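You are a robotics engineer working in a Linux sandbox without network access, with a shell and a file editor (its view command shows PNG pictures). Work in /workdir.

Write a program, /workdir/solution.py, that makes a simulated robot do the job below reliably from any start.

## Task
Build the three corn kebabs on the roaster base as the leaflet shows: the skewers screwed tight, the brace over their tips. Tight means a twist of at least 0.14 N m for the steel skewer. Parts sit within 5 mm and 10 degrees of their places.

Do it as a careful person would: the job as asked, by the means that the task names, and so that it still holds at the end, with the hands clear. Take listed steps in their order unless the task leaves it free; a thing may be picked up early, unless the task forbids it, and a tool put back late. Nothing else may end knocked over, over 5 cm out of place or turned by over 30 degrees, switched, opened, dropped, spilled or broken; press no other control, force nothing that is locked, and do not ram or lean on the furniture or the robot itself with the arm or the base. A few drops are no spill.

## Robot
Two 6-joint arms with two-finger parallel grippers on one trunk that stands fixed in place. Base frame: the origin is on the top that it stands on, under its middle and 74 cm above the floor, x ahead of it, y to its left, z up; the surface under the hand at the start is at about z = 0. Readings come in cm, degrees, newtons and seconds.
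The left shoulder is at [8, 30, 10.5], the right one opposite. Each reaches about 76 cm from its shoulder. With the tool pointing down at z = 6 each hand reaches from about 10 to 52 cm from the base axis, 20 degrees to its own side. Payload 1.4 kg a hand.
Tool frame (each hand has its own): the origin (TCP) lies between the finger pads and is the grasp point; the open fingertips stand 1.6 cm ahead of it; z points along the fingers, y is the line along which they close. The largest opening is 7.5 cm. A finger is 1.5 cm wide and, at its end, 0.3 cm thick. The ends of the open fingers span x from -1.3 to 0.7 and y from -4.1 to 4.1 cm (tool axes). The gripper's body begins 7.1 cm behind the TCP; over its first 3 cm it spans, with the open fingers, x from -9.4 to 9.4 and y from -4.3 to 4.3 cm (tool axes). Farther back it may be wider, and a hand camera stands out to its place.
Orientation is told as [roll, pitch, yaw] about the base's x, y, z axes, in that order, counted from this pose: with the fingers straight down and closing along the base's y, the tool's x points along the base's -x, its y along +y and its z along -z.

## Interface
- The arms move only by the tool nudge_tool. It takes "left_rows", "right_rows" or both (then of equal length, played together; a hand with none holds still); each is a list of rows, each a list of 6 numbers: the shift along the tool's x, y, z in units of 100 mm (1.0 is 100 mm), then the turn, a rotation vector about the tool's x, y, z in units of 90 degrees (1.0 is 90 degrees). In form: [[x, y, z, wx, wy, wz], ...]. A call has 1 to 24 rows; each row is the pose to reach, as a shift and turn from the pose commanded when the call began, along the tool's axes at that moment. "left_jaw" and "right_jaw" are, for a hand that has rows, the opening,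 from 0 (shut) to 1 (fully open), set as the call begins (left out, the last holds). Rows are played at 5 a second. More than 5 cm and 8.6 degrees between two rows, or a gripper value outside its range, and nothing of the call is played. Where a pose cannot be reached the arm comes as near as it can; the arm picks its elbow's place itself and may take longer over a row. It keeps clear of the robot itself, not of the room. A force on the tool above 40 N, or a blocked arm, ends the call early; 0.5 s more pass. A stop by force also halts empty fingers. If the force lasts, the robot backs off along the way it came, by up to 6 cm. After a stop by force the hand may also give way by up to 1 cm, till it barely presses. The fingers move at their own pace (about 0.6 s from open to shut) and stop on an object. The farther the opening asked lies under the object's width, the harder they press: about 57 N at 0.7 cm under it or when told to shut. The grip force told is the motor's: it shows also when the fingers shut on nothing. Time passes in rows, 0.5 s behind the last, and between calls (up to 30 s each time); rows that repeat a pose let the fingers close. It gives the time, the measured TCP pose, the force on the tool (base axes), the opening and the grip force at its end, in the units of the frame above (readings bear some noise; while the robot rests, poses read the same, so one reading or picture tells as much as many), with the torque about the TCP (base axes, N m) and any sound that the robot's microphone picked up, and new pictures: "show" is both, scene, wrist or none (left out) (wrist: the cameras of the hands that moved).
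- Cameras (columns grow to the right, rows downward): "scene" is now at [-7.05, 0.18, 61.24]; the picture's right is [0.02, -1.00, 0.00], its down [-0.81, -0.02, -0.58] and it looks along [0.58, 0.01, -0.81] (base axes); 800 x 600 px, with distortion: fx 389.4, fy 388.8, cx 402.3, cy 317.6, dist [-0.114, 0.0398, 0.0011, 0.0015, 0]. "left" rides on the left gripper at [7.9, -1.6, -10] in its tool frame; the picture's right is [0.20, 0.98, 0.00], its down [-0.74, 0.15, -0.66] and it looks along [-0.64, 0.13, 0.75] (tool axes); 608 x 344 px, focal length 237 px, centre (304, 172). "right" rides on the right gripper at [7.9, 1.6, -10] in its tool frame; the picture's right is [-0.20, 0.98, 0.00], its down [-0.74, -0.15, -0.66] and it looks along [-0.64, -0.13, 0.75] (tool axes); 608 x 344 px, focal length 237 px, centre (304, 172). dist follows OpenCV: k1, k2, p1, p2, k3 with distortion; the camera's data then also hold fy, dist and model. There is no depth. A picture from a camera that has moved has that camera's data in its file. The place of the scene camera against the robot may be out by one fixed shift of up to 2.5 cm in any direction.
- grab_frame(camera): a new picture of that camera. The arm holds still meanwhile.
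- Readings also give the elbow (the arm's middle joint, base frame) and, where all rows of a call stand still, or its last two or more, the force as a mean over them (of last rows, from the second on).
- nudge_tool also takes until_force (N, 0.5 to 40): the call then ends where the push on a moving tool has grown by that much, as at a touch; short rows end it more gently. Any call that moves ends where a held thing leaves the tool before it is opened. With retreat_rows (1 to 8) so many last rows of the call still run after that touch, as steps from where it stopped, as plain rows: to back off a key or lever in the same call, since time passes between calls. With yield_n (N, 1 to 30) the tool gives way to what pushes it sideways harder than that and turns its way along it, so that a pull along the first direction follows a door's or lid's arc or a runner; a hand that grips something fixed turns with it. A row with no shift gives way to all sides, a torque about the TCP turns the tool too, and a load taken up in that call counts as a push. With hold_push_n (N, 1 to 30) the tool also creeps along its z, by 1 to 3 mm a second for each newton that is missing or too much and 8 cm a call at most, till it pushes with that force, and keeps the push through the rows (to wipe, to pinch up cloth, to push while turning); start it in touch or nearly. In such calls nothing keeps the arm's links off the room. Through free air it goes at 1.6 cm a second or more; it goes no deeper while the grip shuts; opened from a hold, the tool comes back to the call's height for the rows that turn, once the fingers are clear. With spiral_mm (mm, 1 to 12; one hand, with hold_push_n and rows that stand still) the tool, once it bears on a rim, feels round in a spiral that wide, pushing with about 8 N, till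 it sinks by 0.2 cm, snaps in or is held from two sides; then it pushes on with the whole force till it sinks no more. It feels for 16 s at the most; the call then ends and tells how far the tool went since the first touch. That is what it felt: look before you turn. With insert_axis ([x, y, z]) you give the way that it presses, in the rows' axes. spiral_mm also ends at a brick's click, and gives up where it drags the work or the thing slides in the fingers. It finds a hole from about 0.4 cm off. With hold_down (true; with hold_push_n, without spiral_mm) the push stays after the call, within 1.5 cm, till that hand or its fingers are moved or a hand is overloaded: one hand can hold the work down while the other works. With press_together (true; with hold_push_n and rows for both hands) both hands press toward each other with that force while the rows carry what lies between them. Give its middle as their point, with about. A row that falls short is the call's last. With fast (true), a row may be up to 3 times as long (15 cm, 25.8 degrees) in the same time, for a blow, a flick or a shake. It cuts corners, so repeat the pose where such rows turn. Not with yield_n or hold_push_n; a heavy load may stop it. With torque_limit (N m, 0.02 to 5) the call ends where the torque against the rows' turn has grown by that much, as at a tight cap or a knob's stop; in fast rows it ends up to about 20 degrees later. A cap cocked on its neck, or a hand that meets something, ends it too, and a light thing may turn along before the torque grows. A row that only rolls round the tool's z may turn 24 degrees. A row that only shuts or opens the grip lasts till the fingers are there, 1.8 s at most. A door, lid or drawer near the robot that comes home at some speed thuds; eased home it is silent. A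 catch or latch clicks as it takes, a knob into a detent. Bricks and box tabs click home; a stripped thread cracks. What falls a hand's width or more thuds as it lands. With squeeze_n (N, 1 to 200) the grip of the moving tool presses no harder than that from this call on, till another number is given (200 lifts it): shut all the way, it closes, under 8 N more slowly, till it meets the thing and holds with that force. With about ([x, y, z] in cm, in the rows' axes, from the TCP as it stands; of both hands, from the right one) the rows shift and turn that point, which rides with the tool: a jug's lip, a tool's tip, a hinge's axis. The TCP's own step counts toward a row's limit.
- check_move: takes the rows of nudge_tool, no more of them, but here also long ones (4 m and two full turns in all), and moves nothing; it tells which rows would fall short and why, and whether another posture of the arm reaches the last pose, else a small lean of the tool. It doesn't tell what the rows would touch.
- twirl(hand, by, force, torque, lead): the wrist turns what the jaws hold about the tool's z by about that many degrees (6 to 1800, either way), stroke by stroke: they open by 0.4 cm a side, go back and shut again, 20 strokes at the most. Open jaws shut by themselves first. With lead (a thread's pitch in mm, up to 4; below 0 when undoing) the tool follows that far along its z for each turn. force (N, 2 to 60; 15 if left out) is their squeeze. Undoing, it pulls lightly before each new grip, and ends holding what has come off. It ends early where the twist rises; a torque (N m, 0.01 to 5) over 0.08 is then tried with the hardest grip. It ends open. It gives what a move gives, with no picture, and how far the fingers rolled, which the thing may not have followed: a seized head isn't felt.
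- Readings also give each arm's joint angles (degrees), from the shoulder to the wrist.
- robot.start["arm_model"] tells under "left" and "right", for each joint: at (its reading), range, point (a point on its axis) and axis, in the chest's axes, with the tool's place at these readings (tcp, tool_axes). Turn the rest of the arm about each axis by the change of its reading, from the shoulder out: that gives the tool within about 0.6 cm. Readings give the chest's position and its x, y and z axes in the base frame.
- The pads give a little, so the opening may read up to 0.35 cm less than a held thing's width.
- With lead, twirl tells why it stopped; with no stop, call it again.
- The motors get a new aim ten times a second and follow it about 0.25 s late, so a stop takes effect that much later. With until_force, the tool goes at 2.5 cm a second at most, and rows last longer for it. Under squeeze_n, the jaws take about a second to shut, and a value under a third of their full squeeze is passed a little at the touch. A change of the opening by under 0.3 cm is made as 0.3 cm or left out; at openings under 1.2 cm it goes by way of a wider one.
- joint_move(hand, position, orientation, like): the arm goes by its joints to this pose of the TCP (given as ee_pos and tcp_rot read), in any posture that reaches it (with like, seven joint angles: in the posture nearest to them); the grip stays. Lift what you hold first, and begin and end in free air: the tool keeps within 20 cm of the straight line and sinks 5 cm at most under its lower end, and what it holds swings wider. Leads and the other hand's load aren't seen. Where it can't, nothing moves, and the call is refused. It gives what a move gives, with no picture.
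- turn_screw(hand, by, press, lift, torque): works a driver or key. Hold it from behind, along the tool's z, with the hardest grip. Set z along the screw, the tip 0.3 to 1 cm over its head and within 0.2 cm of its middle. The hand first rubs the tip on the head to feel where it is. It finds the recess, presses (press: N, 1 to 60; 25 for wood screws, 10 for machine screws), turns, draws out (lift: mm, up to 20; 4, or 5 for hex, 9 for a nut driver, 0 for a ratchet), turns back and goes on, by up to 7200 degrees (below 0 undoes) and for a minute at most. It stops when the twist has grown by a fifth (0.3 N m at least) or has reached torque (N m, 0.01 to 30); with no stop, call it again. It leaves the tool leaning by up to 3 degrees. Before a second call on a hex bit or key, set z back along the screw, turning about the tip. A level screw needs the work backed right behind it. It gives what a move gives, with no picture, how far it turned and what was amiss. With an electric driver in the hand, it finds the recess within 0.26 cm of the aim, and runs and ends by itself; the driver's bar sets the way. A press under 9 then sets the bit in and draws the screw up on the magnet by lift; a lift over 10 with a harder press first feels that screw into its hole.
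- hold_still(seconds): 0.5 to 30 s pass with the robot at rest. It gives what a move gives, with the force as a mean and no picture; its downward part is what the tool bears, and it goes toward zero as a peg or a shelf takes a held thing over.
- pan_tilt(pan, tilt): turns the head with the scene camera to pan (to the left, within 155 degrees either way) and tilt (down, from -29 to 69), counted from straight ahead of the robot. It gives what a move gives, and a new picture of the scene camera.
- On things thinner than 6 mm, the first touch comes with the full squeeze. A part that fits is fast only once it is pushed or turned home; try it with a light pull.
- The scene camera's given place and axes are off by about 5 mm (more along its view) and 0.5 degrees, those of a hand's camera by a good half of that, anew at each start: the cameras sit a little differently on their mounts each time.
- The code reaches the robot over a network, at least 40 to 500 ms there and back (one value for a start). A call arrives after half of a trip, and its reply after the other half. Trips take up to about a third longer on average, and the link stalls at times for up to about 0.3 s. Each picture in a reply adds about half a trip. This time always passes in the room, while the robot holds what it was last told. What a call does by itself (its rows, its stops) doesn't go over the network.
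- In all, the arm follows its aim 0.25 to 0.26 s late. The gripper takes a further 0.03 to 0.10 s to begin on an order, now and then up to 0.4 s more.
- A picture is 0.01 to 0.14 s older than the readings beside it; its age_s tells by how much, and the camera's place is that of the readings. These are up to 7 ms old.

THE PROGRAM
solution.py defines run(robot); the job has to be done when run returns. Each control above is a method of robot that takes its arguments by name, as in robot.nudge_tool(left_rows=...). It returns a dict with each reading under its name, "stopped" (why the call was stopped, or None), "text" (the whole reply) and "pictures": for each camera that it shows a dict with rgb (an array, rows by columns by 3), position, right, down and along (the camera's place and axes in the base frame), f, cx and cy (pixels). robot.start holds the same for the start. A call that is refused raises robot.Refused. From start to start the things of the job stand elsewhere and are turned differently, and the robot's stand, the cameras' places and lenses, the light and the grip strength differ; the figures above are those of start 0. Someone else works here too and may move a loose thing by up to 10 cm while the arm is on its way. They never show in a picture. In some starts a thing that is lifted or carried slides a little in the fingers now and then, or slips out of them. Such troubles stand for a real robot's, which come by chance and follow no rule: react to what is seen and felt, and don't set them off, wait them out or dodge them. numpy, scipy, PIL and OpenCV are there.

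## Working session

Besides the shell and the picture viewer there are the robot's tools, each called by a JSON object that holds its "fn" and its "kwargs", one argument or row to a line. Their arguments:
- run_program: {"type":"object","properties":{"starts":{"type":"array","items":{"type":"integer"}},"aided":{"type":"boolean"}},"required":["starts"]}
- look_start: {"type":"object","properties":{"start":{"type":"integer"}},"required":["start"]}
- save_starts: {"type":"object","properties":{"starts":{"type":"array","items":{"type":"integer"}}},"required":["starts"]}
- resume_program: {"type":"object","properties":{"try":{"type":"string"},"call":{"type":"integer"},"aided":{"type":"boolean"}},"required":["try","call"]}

Start 0 reads:
time: 0.0
left_ee_pos: [39.7, 29.66, 12.0]
left_tcp_rot: [-0.3, 0.8, -0.1]
left_ft_force: [0.2, -0.2, 0.3]
left_wrist_torque: [-0.01, 0.0, 0.03]
left_width: 7.49
left_gripper_force: 0.2
left_joint angles: [0.4, 25.3, 0.0, 74.8, 80.7, 89.7, 0.3]
left_elbow: [19.3, 29.9, 34.41]
right_ee_pos: [30.39, -29.67, 12.55]
right_tcp_rot: [0.3, 1.1, 0.1]
right_ft_force: [-0.4, -0.3, 0.6]
right_wrist_torque: [-0.03, -0.01, 0.0]
right_width: 7.49
right_gripper_force: 0.1
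right_joint angles: [0.5, 4.4, 0.0, 100.1, 76.6, 89.7, 0.3]
right_elbow: [9.99, -29.99, 36.79]
chest position: [0.02, 0.0, 10.51]
chest axes: [[1.0, 0.0, 0.0], [0.0, 1.0, 0.0], [0.0, 0.0, 1.0]]
head pan, tilt: [1.2, 54.3]
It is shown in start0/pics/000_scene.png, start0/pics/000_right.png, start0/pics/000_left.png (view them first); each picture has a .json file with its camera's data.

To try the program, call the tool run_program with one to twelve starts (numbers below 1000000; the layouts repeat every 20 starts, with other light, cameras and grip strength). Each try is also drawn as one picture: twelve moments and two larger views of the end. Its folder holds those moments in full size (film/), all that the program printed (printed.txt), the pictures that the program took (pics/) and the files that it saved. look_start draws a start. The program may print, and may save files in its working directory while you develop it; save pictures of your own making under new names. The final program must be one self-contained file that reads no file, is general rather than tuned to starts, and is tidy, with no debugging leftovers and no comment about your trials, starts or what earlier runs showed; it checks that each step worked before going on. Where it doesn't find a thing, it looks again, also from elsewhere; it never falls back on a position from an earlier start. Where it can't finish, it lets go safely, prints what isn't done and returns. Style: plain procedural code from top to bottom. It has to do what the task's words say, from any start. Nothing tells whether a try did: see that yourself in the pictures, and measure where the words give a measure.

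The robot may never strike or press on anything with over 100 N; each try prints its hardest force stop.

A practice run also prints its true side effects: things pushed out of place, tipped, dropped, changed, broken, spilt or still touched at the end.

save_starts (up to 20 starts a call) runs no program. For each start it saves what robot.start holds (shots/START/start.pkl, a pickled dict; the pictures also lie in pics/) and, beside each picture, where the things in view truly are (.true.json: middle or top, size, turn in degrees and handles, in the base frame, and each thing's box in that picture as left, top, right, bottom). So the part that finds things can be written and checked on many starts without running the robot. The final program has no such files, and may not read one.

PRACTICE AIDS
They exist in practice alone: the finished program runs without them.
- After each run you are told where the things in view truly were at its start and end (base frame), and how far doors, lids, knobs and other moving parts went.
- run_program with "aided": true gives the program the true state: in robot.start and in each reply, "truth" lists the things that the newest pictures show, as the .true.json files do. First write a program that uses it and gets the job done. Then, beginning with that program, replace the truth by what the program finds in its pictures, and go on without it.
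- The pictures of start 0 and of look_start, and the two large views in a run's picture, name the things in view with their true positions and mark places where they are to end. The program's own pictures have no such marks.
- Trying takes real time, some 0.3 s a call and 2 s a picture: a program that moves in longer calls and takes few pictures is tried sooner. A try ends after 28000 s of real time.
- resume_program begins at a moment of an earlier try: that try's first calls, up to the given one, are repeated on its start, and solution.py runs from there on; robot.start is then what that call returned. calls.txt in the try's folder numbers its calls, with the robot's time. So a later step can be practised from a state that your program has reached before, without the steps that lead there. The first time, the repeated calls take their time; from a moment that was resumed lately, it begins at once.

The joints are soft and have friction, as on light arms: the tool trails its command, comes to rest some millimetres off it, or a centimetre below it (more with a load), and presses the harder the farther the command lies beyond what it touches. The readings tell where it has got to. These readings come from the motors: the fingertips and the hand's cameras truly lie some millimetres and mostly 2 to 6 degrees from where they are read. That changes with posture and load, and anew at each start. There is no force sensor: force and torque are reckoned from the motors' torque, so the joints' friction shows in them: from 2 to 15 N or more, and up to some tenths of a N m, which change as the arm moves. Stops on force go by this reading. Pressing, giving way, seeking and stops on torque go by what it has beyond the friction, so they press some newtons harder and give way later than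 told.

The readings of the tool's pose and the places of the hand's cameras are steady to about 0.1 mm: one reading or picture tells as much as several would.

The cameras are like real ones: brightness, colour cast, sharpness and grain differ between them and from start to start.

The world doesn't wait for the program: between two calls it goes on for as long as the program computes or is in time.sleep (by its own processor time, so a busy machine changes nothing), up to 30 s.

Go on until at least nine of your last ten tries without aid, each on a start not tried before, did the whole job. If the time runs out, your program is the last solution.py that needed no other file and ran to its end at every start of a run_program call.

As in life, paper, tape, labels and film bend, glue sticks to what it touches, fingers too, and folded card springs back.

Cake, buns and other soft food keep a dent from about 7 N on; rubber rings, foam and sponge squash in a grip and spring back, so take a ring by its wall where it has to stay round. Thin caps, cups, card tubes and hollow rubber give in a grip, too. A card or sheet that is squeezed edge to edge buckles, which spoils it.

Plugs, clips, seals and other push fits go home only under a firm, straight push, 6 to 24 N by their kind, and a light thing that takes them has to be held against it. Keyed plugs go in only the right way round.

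```bash
cd /workdir; ls -laR . | head -50; cat start0/pics/*.json; nproc; free -g; python3 -c "import cv2, numpy, scipy; print(cv2.__version__, numpy.__version__, scipy.__version__)"; pip list 2>/dev/null
```

```text
.:
total 16
drwxr-xr-x  4 agent agent 4096 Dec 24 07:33 .
drwxr-xr-x 22 root  root  4096 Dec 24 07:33 ..
drwxr-xr-x  2 agent agent 4096 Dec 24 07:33 pics
drwxr-xr-x  3 agent agent 4096 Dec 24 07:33 start0

./pics:
total 8
drwxr-xr-x 2 agent agent 4096 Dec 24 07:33 .
drwxr-xr-x 4 agent agent 4096 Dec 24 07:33 ..

./start0:
total 12
drwxr-xr-x 3 agent agent 4096 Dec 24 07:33 .
drwxr-xr-x 4 agent agent 4096 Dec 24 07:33 ..
drwxr-xr-x 2 agent agent 4096 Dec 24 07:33 pics

./start0/pics:
total 1240
drwxr-xr-x 2 agent agent   4096 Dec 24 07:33 .
drwxr-xr-x 3 agent agent   4096 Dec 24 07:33 ..
-rw-r--r-- 1 agent agent    196 Jan  1  1970 000_left.json
-rw-r--r-- 1 agent agent 310741 Jan  1  1970 000_left.png
-rw-r--r-- 1 agent agent    196 Jan  1  1970 000_right.json
-rw-r--r-- 1 agent agent 336004 Jan  1  1970 000_right.png
-rw-r--r-- 1 agent agent    269 Jan  1  1970 000_scene.json
-rw-r--r-- 1 agent agent 595635 Jan  1  1970 000_scene.png
{"position": [31.97, 28.07, 22.12], "right": [-0.2008, 0.9796, -0.0015], "down": [0.7478, 0.1542, 0.6457], "along": [0.6328, 0.1286, -0.7636], "f": 237.3, "cx": 304.0, "cy": 172.0, "age_s": 0.047}{"position": [22.71, -28.15, 22.75], "right": [0.2014, 0.9795, 0.0018], "down": [0.7509, -0.1555, 0.6418], "along": [0.629, -0.1279, -0.7669], "f": 237.3, "cx": 304.0, "cy": 172.0, "age_s": 0.023}{"position": [-7.05, 0.18, 61.24], "right": [0.021, -0.9998, 0.0], "down": [-0.8114, -0.0171, -0.5842], "along": [0.584, 0.0123, -0.8116], "f": 389.4, "cx": 402.3, "cy": 317.6, "fy": 388.8, "dist": [-0.114, 0.0398, 0.0011, 0.0015, 0], "model":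 "radial", "age_s": 0.044}2
               total        used        free      shared  buff/cache   available
Mem:               3           0           3           0           0           3
Swap:              0           0           0
4.12.0 2.3.5 1.16.1
```

View /workdir/start0/pics/000_scene.png

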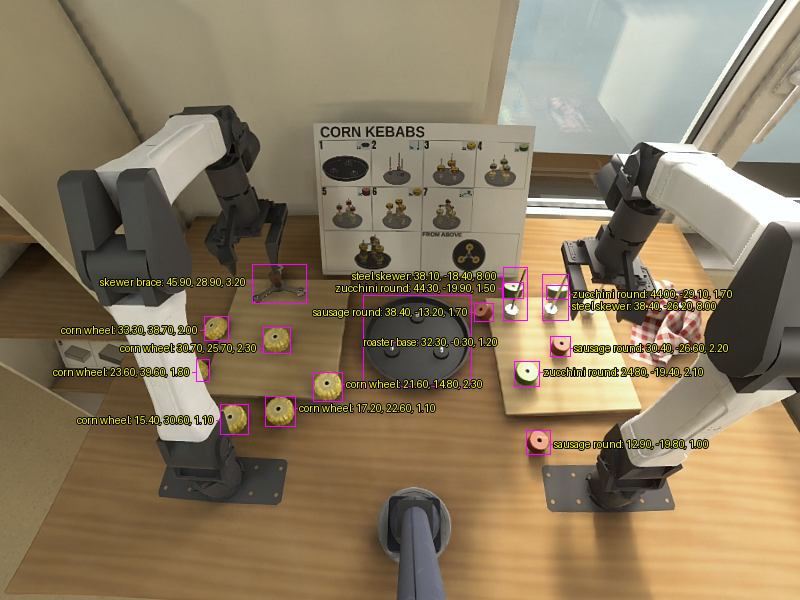

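View /workdir/start0/pics/000_right.png

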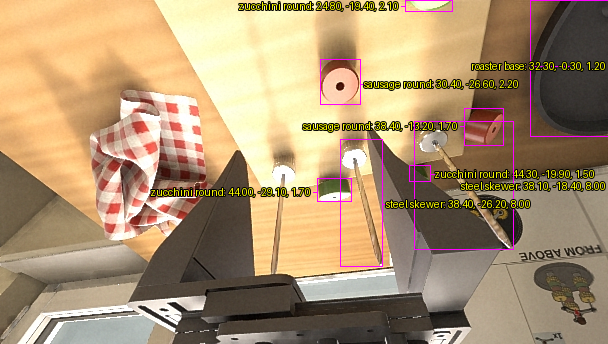

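View /workdir/start0/pics/000_left.png

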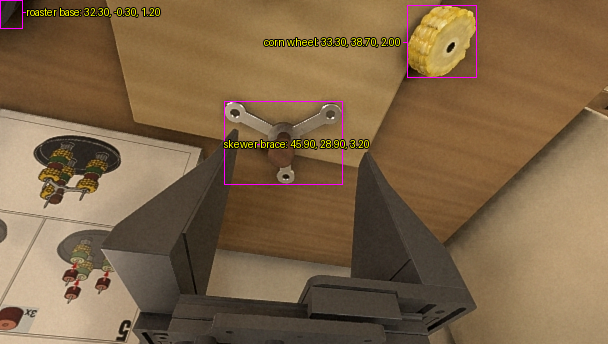

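{"fn": "save_starts", "kwargs": {
  "starts": [0,1,2,3,4,5,6,7,8,9,10,11,12,13,14,15,16,17,18,19]
}}

```text
shots/0: start.pkl, pics/000_scene.true.json, pics/000_right.true.json, pics/000_left.true.json
shots/1: start.pkl, pics/000_scene.true.json, pics/000_right.true.json, pics/000_left.true.json
shots/2: start.pkl, pics/000_scene.true.json, pics/000_right.true.json, pics/000_left.true.json
start 3: the simulator could not run this start; take another
shots/4: start.pkl, pics/000_scene.true.json, pics/000_right.true.json, pics/000_left.true.json
shots/5: start.pkl, pics/000_scene.true.json, pics/000_right.true.json, pics/000_left.true.json
shots/6: start.pkl, pics/000_scene.true.json, pics/000_right.true.json, pics/000_left.true.json
shots/7: start.pkl, pics/000_scene.true.json, pics/000_right.true.json, pics/000_left.true.json
shots/8: start.pkl, pics/000_scene.true.json, pics/000_right.true.json, pics/000_left.true.json
shots/9: start.pkl, pics/000_scene.true.json, pics/000_right.true.json, pics/000_left.true.json
shots/10: start.pkl, pics/000_scene.true.json, pics/000_right.true.json, pics/000_left.true.json
shots/11: start.pkl, pics/000_scene.true.json, pics/000_right.true.json, pics/000_left.true.json
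shots/12: start.pkl, pics/000_scene.true.json, pics/000_right.true.json, pics/000_left.true.json
shots/13: start.pkl, pics/000_scene.true.json, pics/000_right.true.json, pics/000_left.true.json
shots/14: start.pkl, pics/000_scene.true.json, pics/000_right.true.json, pics/000_left.true.json
shots/15: start.pkl, pics/000_scene.true.json, pics/000_right.true.json, pics/000_left.true.json
shots/16: start.pkl, pics/000_scene.true.json, pics/000_right.true.json, pics/000_left.true.json
shots/17: start.pkl, pics/000_scene.true.json, pics/000_right.true.json, pics/000_left.true.json
shots/18: start.pkl, pics/000_scene.true.json, pics/000_right.true.json, pics/000_left.true.json
shots/19: start.pkl, pics/000_scene.true.json, pics/000_right.true.json, pics/000_left.true.json
```

```bash
cd /workdir; ls -R shots | head -40
```

```text
shots:
0
1
10
11
12
13
14
15
16
17
18
19
2
4
5
6
7
8
9

shots/0:
pics
start.pkl

shots/0/pics:
000_left.json
000_left.png
000_left.true.json
000_right.json
000_right.png
000_right.true.json
000_scene.json
000_scene.png
000_scene.true.json

shots/1:
pics
start.pkl
```

```bash
cd /workdir; cat shots/0/pics/000_scene.true.json; echo; python3 -c "
import pickle
d=pickle.load(open('shots/0/start.pkl','rb'))
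for k,v in d.items():
    if k=='pictures':
        for c,p in v.items():
            print(c,{a:(b if a!='rgb' else b.shape) for a,b in p.items()})
    else: print(k,':',v)
"
```

```text
{"time_s": 0.0, "things": [{"name": "roaster base", "centre": [32.3, -0.3, 1.2], "size": [19.8, 19.8, 2.3], "yaw": -91.0, "tilt": 0, "foot_top_z": [0.0, 2.3], "box": [363, 295, 471, 386]}, {"name": "corn wheel", "centre": [17.2, 22.6, 1.1], "size": [4.6, 4.6, 2.2], "yaw": -91.0, "tilt": 0, "foot_top_z": [0.0, 2.2], "box": [265, 396, 295, 426]}, {"name": "corn wheel", "centre": [23.6, 39.6, 1.8], "size": [4.6, 4.6, 2.2], "yaw": 86.0, "tilt": 18, "foot_top_z": [0.0, 3.5], "box": [196, 359, 209, 381]}, {"name": "corn wheel", "centre": [33.3, 38.7, 2.0], "size": [4.6, 4.6, 2.2], "yaw": 150.0, "tilt": 25, "foot_top_z": [-0.4, 4.3], "box": [204, 316, 228, 340]}, {"name": "zucchini round", "centre": [24.8, -19.4, 2.1], "size": [4.0, 4.0, 1.8], "yaw": -102.0, "tilt": 0, "foot_top_z": [1.2, 3.0], "box": [514, 361, 539, 386]}, {"name": "zucchini round", "centre": [44.3, -19.9, 1.5], "size": [4.0, 4.0, 1.8], "yaw": 102.0, "tilt": 21, "foot_top_z": [-0.1, 3.2], "box": [502, 282, 523, 298]}, {"name": "zucchini round", "centre": [44.0, -29.1, 1.7], "size": [4.0, 4.0, 1.8], "yaw": -16.0, "tilt": 30, "foot_top_z": [-0.3, 3.7], "box": [546, 285, 568, 299]}, {"name": "sausage round", "centre": [38.4, -13.2, 1.7], "size": [3.2, 3.2, 2.0], "yaw": -8.0, "tilt": 37, "foot_top_z": [-0.2, 3.7], "box": [474, 303, 493, 321]}, {"name": "sausage round", "centre": [30.4, -26.6, 2.2], "size": [3.2, 3.2, 2.0], "yaw": -87.0, "tilt": 0, "foot_top_z": [1.2, 3.2], "box": [550, 336, 570, 356]}, {"name": "sausage round", "centre": [12.9, -19.8, 1.0], "size": [3.2, 3.2, 2.0], "yaw": -147.0, "tilt": 0, "foot_top_z": [0.0, 2.0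], "box": [526, 430, 550, 454]}, {"name": "corn wheel", "centre": [15.4, 30.6, 1.1], "size": [4.6, 4.6, 2.2], "yaw": -167.0, "tilt": 0, "foot_top_z": [0.0, 2.2], "box": [220, 404, 248, 434]}, {"name": "corn wheel", "centre": [30.7, 25.7, 2.3], "size": [4.6, 4.6, 2.2], "yaw": -90.0, "tilt": 0, "foot_top_z": [1.2, 3.4], "box": [263, 327, 290, 353]}, {"name": "corn wheel", "centre": [21.6, 14.8, 2.3], "size": [4.6, 4.6, 2.2], "yaw": -99.0, "tilt": 0, "foot_top_z": [1.2, 3.4], "box": [313, 372, 342, 401]}, {"name": "skewer brace", "centre": [45.9, 28.9, 3.2], "size": [11.0, 9.9, 4.0], "yaw": -77.0, "tilt": 0, "foot_top_z": [1.2, 5.2], "box": [252, 264, 306, 303]}, {"name": "steel skewer", "centre": [38.1, -18.4, 8.0], "size": [2.6, 2.6, 13.5], "yaw": -87.0, "tilt": 0, "foot_top_z": [1.2, 14.7], "box": [503, 267, 527, 320]}, {"name": "steel skewer", "centre": [38.4, -26.2, 8.0], "size": [2.6, 2.6, 13.5], "yaw": -87.0, "tilt": 0, "foot_top_z": [1.2, 14.7], "box": [542, 274, 568, 320]}]}
stopped : None
text : time: 0.0
left_ee_pos: [39.7, 29.66, 12.0]
left_tcp_rot: [-0.3, 0.8, -0.1]
left_ft_force: [0.2, -0.2, 0.3]
left_wrist_torque: [-0.01, 0.0, 0.03]
left_width: 7.49
left_gripper_force: 0.2
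left_joint angles: [0.4, 25.3, 0.0, 74.8, 80.7, 89.7, 0.3]
left_elbow: [19.3, 29.9, 34.41]
right_ee_pos: [30.39, -29.67, 12.55]
right_tcp_rot: [0.3, 1.1, 0.1]
right_ft_force: [-0.4, -0.3, 0.6]
right_wrist_torque: [-0.03, -0.01, 0.0]
right_width: 7.49
right_gripper_force: 0.1
right_joint angles: [0.5, 4.4, 0.0, 100.1, 76.6, 89.7, 0.3]
right_elbow: [9.99, -29.99, 36.79]
chest position: [0.02, 0.0, 10.51]
chest axes: [[1.0, 0.0, 0.0], [0.0, 1.0, 0.0], [0.0, 0.0, 1.0]]
head pan, tilt: [1.2, 54.3]
time : 0.0
left_ee_pos : [39.7, 29.66, 12.0]
left_tcp_rot : [-0.3, 0.8, -0.1]
left_ft_force : [0.2, -0.2, 0.3]
left_wrist_torque : [-0.01, 0.0, 0.03]
left_width : 7.49
left_gripper_force : 0.2
left_joint angles : [0.4, 25.3, 0.0, 74.8, 80.7, 89.7, 0.3]
left_elbow : [19.3, 29.9, 34.41]
right_ee_pos : [30.39, -29.67, 12.55]
right_tcp_rot : [0.3, 1.1, 0.1]
right_ft_force : [-0.4, -0.3, 0.6]
right_wrist_torque : [-0.03, -0.01, 0.0]
right_width : 7.49
right_gripper_force : 0.1
right_joint angles : [0.5, 4.4, 0.0, 100.1, 76.6, 89.7, 0.3]
right_elbow : [9.99, -29.99, 36.79]
chest position : [0.02, 0.0, 10.51]
chest axes : [[1.0, 0.0, 0.0], [0.0, 1.0, 0.0], [0.0, 0.0, 1.0]]
head pan, tilt : [1.2, 54.3]
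scene {'position': array([-7.05,  0.18, 61.24]), 'right': array([ 0.021 , -0.9998,  0.    ]), 'down': array([-0.8114, -0.0171, -0.5842]), 'along': array([ 0.584 ,  0.0123, -0.8116]), 'f': 389.4, 'cx': 402.3, 'cy': 317.6, 'fy': 388.8, 'dist': array([-0.114 ,  0.0398,  0.0011,  0.0015,  0.    ]), 'model': 'radial', 'age_s': 0.044, 'rgb': (600, 800, 3)}
right {'position': array([ 22.71, -28.15,  22.75]), 'right': array([0.2014, 0.9795, 0.0018]), 'down': array([ 0.7509, -0.1555,  0.6418]), 'along': array([ 0.629 , -0.1279, -0.7669]), 'f': 237.3, 'cx': 304.0, 'cy': 172.0, 'age_s': 0.023, 'rgb': (344, 608, 3)}
left {'position': array([31.97, 28.07, 22.12]), 'right': array([-0.2008,  0.9796, -0.0015]), 'down': array([0.7478, 0.1542, 0.6457]), 'along': array([ 0.6328,  0.1286, -0.7636]), 'f': 237.3, 'cx': 304.0, 'cy': 172.0, 'age_s': 0.047, 'rgb': (344, 608, 3)}
arm_model : {'left': {'at': [0.41, 25.26, 0.0, 74.85, 80.69, 89.73, 0.33], 'range': [[-148.0, 173.0], [-88.0, 118.0], [0.0, 0.0], [2.0, 175.0], [-88.0, 88.0], [2.0, 178.0], [-118.0, 118.0]], 'point': [[6.0, 30.0, -4.09], [8.0, 29.98, 0.0], [8.0, 29.98, 0.0], [19.26, 29.9, 23.88], [44.44, 29.72, 25.49], [48.28, 29.7, 18.04], [44.29, 29.71, 14.56]], 'axis': [[0.0, 0.0, -1.0], [0.0072, 1.0, 0.0], [0.0, 0.0, 0.0], [0.0072, 1.0, 0.0], [0.0072, 1.0, 0.0], [0.9999, -0.0072, -0.0138], [0.0138, 0.0045, 0.9999]], 'slides': [False, False, False, False, False, False, False], 'tcp': [39.7, 29.66, 1.52], 'tool_axes': [[-0.9999, 0.0014, 0.0138], [0.0014, 1.0, -0.0045], [-0.0138, -0.0045, -0.9999]]}, 'right': {'at': [0.47, 4.43, 0.0, 100.07, 76.57, 89.69, 0.34], 'range': [[-148.0, 173.0], [-88.0, 118.0], [0.0, 0.0], [2.0, 175.0], [-88.0, 88.0], [2.0, 178.0], [-118.0, 118.0]], 'point': [[6.0, -30.0, -4.09], [8.0, -29.98, 0.0], [8.0, -29.98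, 0.0], [10.04, -29.96, 26.32], [35.26, -29.76, 26.0], [39.07, -29.73, 18.53], [35.06, -29.74, 15.07]], 'axis': [[0.0, 0.0, 1.0], [-0.0082, 1.0, 0.0], [0.0, 0.0, 0.0], [-0.0082, 1.0, 0.0], [-0.0082, 1.0, 0.0], [-0.9998, -0.0082, 0.0188], [-0.0188, 0.0053, -0.9998]], 'slides': [False, False, False, False, False, False, False], 'tcp': [30.41, -29.68, 2.06], 'tool_axes': [[-0.9998, -0.0023, 0.0188], [-0.0022, 1.0, 0.0053], [-0.0188, 0.0053, -0.9998]]}}
```

View /workdir/shots/0/pics/000_scene.png

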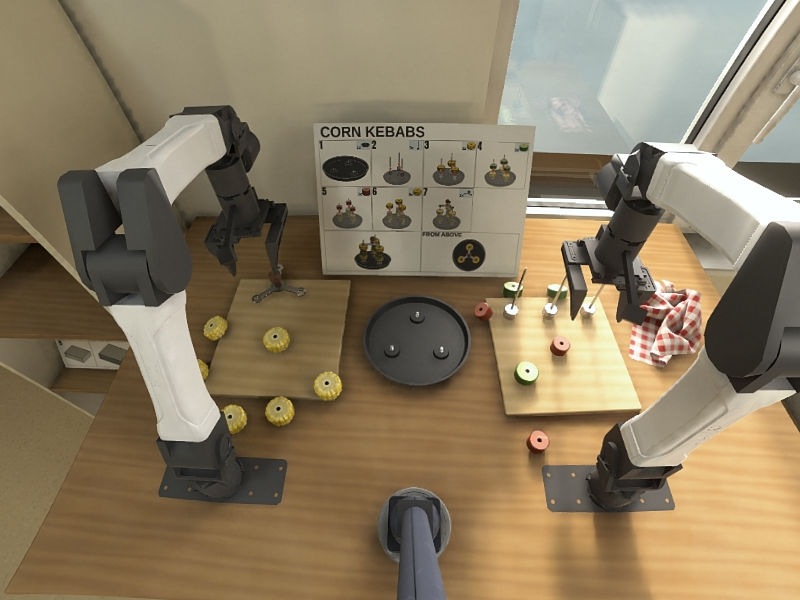

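```bash
cd /workdir; mkdir -p w; cat > w/mont.py <<'E'
import cv2, numpy as np, glob, json
S=[0,1,2,4,5,6,7,8,9,10,11,12,13,14,15,16,17,18,19]
ims=[cv2.imread(f'shots/{s}/pics/000_scene.png') for s in S]
for k in range(0,19,4):
    g=ims[k:k+4]
    while len(g)<4: g.append(np.zeros_like(ims[0]))
    g=[i.copy() for i in g]
    for i,s in zip(g,S[k:k+4]): cv2.putText(i,str(s),(10,30),0,1,(0,0,255),2)
    cv2.imwrite(f'w/m{k//4}.png',np.vstack([np.hstack(g[:2]),np.hstack(g[2:])]))
im=ims[0][115:285,305:545]
cv2.imwrite('w/leaf0.png',cv2.resize(im,None,fx=5,fy=5,interpolation=cv2.INTER_CUBIC))
for s in S:
    t=json.load(open(f'shots/{s}/pics/000_scene.true.json'))['things']
    print('---',s)
    for a in sorted(t,key=lambda a:a['name']):
        print('  ',a['name'],a['centre'],a['size'],a['yaw'],a['tilt'])
E
python3 w/mont.py > w/all.txt; head -120 w/all.txt
```

```text
--- 0
   corn wheel [17.2, 22.6, 1.1] [4.6, 4.6, 2.2] -91.0 0
   corn wheel [23.6, 39.6, 1.8] [4.6, 4.6, 2.2] 86.0 18
   corn wheel [33.3, 38.7, 2.0] [4.6, 4.6, 2.2] 150.0 25
   corn wheel [15.4, 30.6, 1.1] [4.6, 4.6, 2.2] -167.0 0
   corn wheel [30.7, 25.7, 2.3] [4.6, 4.6, 2.2] -90.0 0
   corn wheel [21.6, 14.8, 2.3] [4.6, 4.6, 2.2] -99.0 0
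   roaster base [32.3, -0.3, 1.2] [19.8, 19.8, 2.3] -91.0 0
   sausage round [38.4, -13.2, 1.7] [3.2, 3.2, 2.0] -8.0 37
   sausage round [30.4, -26.6, 2.2] [3.2, 3.2, 2.0] -87.0 0
   sausage round [12.9, -19.8, 1.0] [3.2, 3.2, 2.0] -147.0 0
   skewer brace [45.9, 28.9, 3.2] [11.0, 9.9, 4.0] -77.0 0
   steel skewer [38.1, -18.4, 8.0] [2.6, 2.6, 13.5] -87.0 0
   steel skewer [38.4, -26.2, 8.0] [2.6, 2.6, 13.5] -87.0 0
   zucchini round [24.8, -19.4, 2.1] [4.0, 4.0, 1.8] -102.0 0
   zucchini round [44.3, -19.9, 1.5] [4.0, 4.0, 1.8] 102.0 21
   zucchini round [44.0, -29.1, 1.7] [4.0, 4.0, 1.8] -16.0 30
--- 1
   corn wheel [45.2, 24.8, 2.3] [4.6, 4.6, 2.2] 151.0 0
   corn wheel [17.5, 23.0, 1.1] [4.6, 4.6, 2.2] -175.0 0
   corn wheel [35.6, 49.4, 1.9] [4.6, 4.6, 2.2] 68.0 23
   corn wheel [34.6, 36.2, 2.3] [4.6, 4.6, 2.2] -93.0 0
   corn wheel [29.1, 25.0, 2.3] [4.6, 4.6, 2.2] -161.0 0
   roaster base [36.1, 7.4, 1.2] [19.8, 19.8, 2.3] -91.0 0
   sausage round [50.7, -17.2, 1.0] [3.2, 3.2, 2.0] 122.0 0
   sausage round [36.4, -17.0, 2.2] [3.2, 3.2, 2.0] -87.0 0
   sausage round [39.4, -24.7, 2.2] [3.2, 3.2, 2.0] 49.0 0
   skewer brace [51.3, 40.4, 3.2] [11.0, 9.9, 4.0] -76.0 0
   steel skewer [43.9, -8.8, 8.0] [2.6, 2.6, 13.5] -87.0 0
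   steel skewer [44.3, -16.6, 8.0] [2.6, 2.6, 13.5] -87.0 0
   steel skewer [44.7, -24.4, 8.0] [2.6, 2.6, 13.5] -87.0 0
   zucchini round [51.6, -25.6, 0.9] [4.0, 4.0, 1.8] 180.0 0
   zucchini round [49.8, -7.5, 1.6] [4.0, 4.0, 1.8] 133.0 22
   zucchini round [30.0, -22.2, 2.1] [4.0, 4.0, 1.8] -148.0 0
--- 2
   corn wheel [18.8, 31.5, 1.1] [4.6, 4.6, 2.2] 161.0 0
   corn wheel [35.6, 46.9, 1.1] [4.6, 4.6, 2.2] 13.0 0
   corn wheel [17.7, 19.3, 1.1] [4.6, 4.6, 2.2] -112.0 0
   corn wheel [44.0, 20.1, 2.3] [4.6, 4.6, 2.2] -167.0 0
   corn wheel [34.4, 30.0, 2.3] [4.6, 4.6, 2.2] -90.0 0
   corn wheel [30.2, 37.3, 2.3] [4.6, 4.6, 2.2] 168.0 0
   roaster base [39.3, 4.6, 1.2] [19.8, 19.8, 2.3] -92.0 0
   sausage round [50.4, -11.2, 1.0] [3.2, 3.2, 2.0] -174.0 0
   sausage round [36.0, -21.5, 2.2] [3.2, 3.2, 2.0] -90.0 0
   sausage round [20.0, -20.3, 1.0] [3.2, 3.2, 2.0] 18.0 0
   skewer brace [47.9, 36.6, 3.2] [11.0, 9.9, 4.0] -16.0 0
   steel skewer [44.0, -13.7, 8.0] [2.6, 2.6, 13.5] -90.0 0
   steel skewer [44.0, -21.5, 8.0] [2.6, 2.6, 13.5] -90.0 0
   zucchini round [38.2, -9.8, 2.1] [4.0, 4.0, 1.8] 18.0 0
   zucchini round [19.7, -12.0, 0.9] [4.0, 4.0, 1.8] 35.0 0
   zucchini round [24.9, -34.8, 1.6] [4.0, 4.0, 1.8] -162.0 24
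--- 4
   corn wheel [29.2, 52.4, 1.1] [4.6, 4.6, 2.2] 63.0 0
   corn wheel [38.3, 50.4, 1.1] [4.6, 4.6, 2.2] -32.0 0
   corn wheel [46.5, 24.4, 2.3] [4.6, 4.6, 2.2] 39.0 0
   corn wheel [20.8, 32.2, 1.1] [4.6, 4.6, 2.2] -68.0 0
   corn wheel [34.4, 35.0, 2.3] [4.6, 4.6, 2.2] -90.0 0
   corn wheel [23.0, 21.4, 1.8] [4.6, 4.6, 2.2] -2.0 20
   roaster base [39.8, 8.5, 1.2] [19.8, 19.8, 2.3] -94.0 0
   sausage round [24.0, -31.7, 1.0] [3.2, 3.2, 2.0] 16.0 0
   sausage round [39.7, -17.1, 2.2] [3.2, 3.2, 2.0] -90.0 0
   sausage round [53.2, -16.1, 1.7] [3.2, 3.2, 2.0] -131.0 35
   skewer brace [46.1, 36.6, 3.2] [11.0, 9.9, 4.0] -99.0 0
   steel skewer [47.7, -9.3, 8.0] [2.6, 2.6, 13.5] -90.0 0
   steel skewer [47.7, -17.1, 8.0] [2.6, 2.6, 13.5] -90.0 0
   zucchini round [19.5, -6.8, 0.9] [4.0, 4.0, 1.8] 2.0 0
   zucchini round [32.8, -23.5, 2.1] [4.0, 4.0, 1.8] 46.0 0
   zucchini round [24.8, -16.3, 0.9] [4.0, 4.0, 1.8] -79.0 0
--- 5
   corn wheel [23.2, 36.4, 2.0] [4.6, 4.6, 2.2] 20.0 29
   corn wheel [34.8, 42.5, 1.1] [4.6, 4.6, 2.2] -62.0 0
   corn wheel [19.3, 19.7, 1.1] [4.6, 4.6, 2.2] 117.0 0
   corn wheel [23.4, 29.6, 2.1] [4.6, 4.6, 2.2] -10.0 29
   corn wheel [35.1, 27.4, 2.3] [4.6, 4.6, 2.2] -88.0 0
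   corn wheel [42.9, 21.9, 2.3] [4.6, 4.6, 2.2] 120.0 0
   roaster base [40.0, -0.5, 1.2] [19.8, 19.8, 2.3] -98.0 0
   sausage round [36.0, -26.5, 2.2] [3.2, 3.2, 2.0] -90.0 0
   sausage round [49.6, -36.3, 1.7] [3.2, 3.2, 2.0] -117.0 33
   skewer brace [47.0, 40.0, 3.2] [11.0, 9.9, 4.0] -14.0 0
   steel skewer [44.0, -18.7, 8.0] [2.6, 2.6, 13.5] -90.0 0
   steel skewer [44.0, -26.5, 8.0] [2.6, 2.6, 13.5] -90.0 0
   steel skewer [44.0, -34.3, 8.0] [2.6, 2.6, 13.5] -90.0 0
   zucchini round [30.9, -25.2, 2.1] [4.0, 4.0, 1.8] -96.0 0
   zucchini round [18.2, -23.7, 0.9] [4.0, 4.0, 1.8] 158.0 0
   zucchini round [50.0, -20.3, 1.6] [4.0, 4.0, 1.8] 86.0 21
--- 6
   corn wheel [43.1, 33.6, 2.3] [4.6, 4.6, 2.2] 60.0 0
   corn wheel [27.3, 36.8, 2.3] [4.6, 4.6, 2.2] -76.0 0
   corn wheel [36.7, 58.5, 1.8] [4.6, 4.6, 2.2] -102.0 20
   corn wheel [29.4, 45.0, 2.3] [4.6, 4.6, 2.2] -90.0 0
   corn wheel [14.3, 48.7, 1.1] [4.6, 4.6, 2.2] -82.0 0
   roaster base [32.7, 18.5, 1.2] [19.8, 19.8, 2.3] -90.0 0
   sausage round [46.7, -8.0, 1.0] [3.2, 3.2, 2.0] -21.0 0
   sausage round [31.0, -6.5, 2.2] [3.2, 3.2, 2.0] -90.0 0
   sausage round [22.3, -22.9, 1.0] [3.2, 3.2, 2.0] 81.0 0
   skewer brace [39.6, 45.0, 3.2] [11.0, 9.9, 4.0] -90.0 0
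   steel skewer [39.0, 1.3, 8.0] [2.6, 2.6, 13.5] -90.0 0
   steel skewer [39.0, -6.5, 8.0] [2.6, 2.6, 13.5] -90.0 0
   steel skewer [39.0, -14.3, 8.0] [2.6, 2.6, 13.5] -90.0 0
   zucchini round [15.0, 3.7, 0.9] [4.0, 4.0, 1.8] -164.0 0
   zucchini round [23.2, -17.0, 2.1] [4.0, 4.0, 1.8] 163.0 0
   zucchini round [33.3, -14.6, 2.1] [4.0, 4.0, 1.8] -21.0 0
--- 7
   corn wheel [39.1, 9.4, 2.3] [4.6, 4.6, 2.2] -53.0 0
   corn wheel [18.8, 18.0, 1.1] [4.6, 4.6, 2.2] -146.0 0
   corn wheel [33.1, 26.4, 2.3] [4.6, 4.6, 2.2] -79.0 0
   corn wheel [19.4, 28.8, 1.1] [4.6, 4.6, 2.2] -7.0 0
   corn wheel [34.4, 20.0, 2.3] [4.6, 4.6, 2.2] -90.0 0
   corn wheel [31.0, 37.3, 1.1] [4.6, 4.6, 2.2] 167.0 0
   roaster base [37.5, -6.0, 1.2] [19.8, 19.8, 2.3] -90.0 0
   sausage round [32.6, 5.5, 1.5] [3.2, 3.2, 2.0] 2.0 90
   sausage round [34.9, -32.0, 2.2] [3.2, 3.2, 2.0] -86.0 0
   sausage round [52.0, -36.3, 1.0] [3.2, 3.2, 2.0] -55.0 0
   skewer brace [46.7, 30.4, 3.2] [11.0, 9.9, 4.0] -47.0 0
   steel skewer [42.4, -23.7, 8.0] [2.6, 2.6, 13.5] -86.0 0
   steel skewer [42.8, -31.5, 8.0] [2.6, 2.6, 13.5] -87.0 0
   zucchini round [23.2, -21.2, 2.1] [4.0, 4.0, 1.8] 41.0 0
   zucchini round [34.0, -22.8, 2.1] [4.0, 4.0, 1.8] 8.0 0
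   zucchini round [27.8, -27.5, 2.1] [4.0, 4.0, 1.8] -155.0 0
--- 8
```

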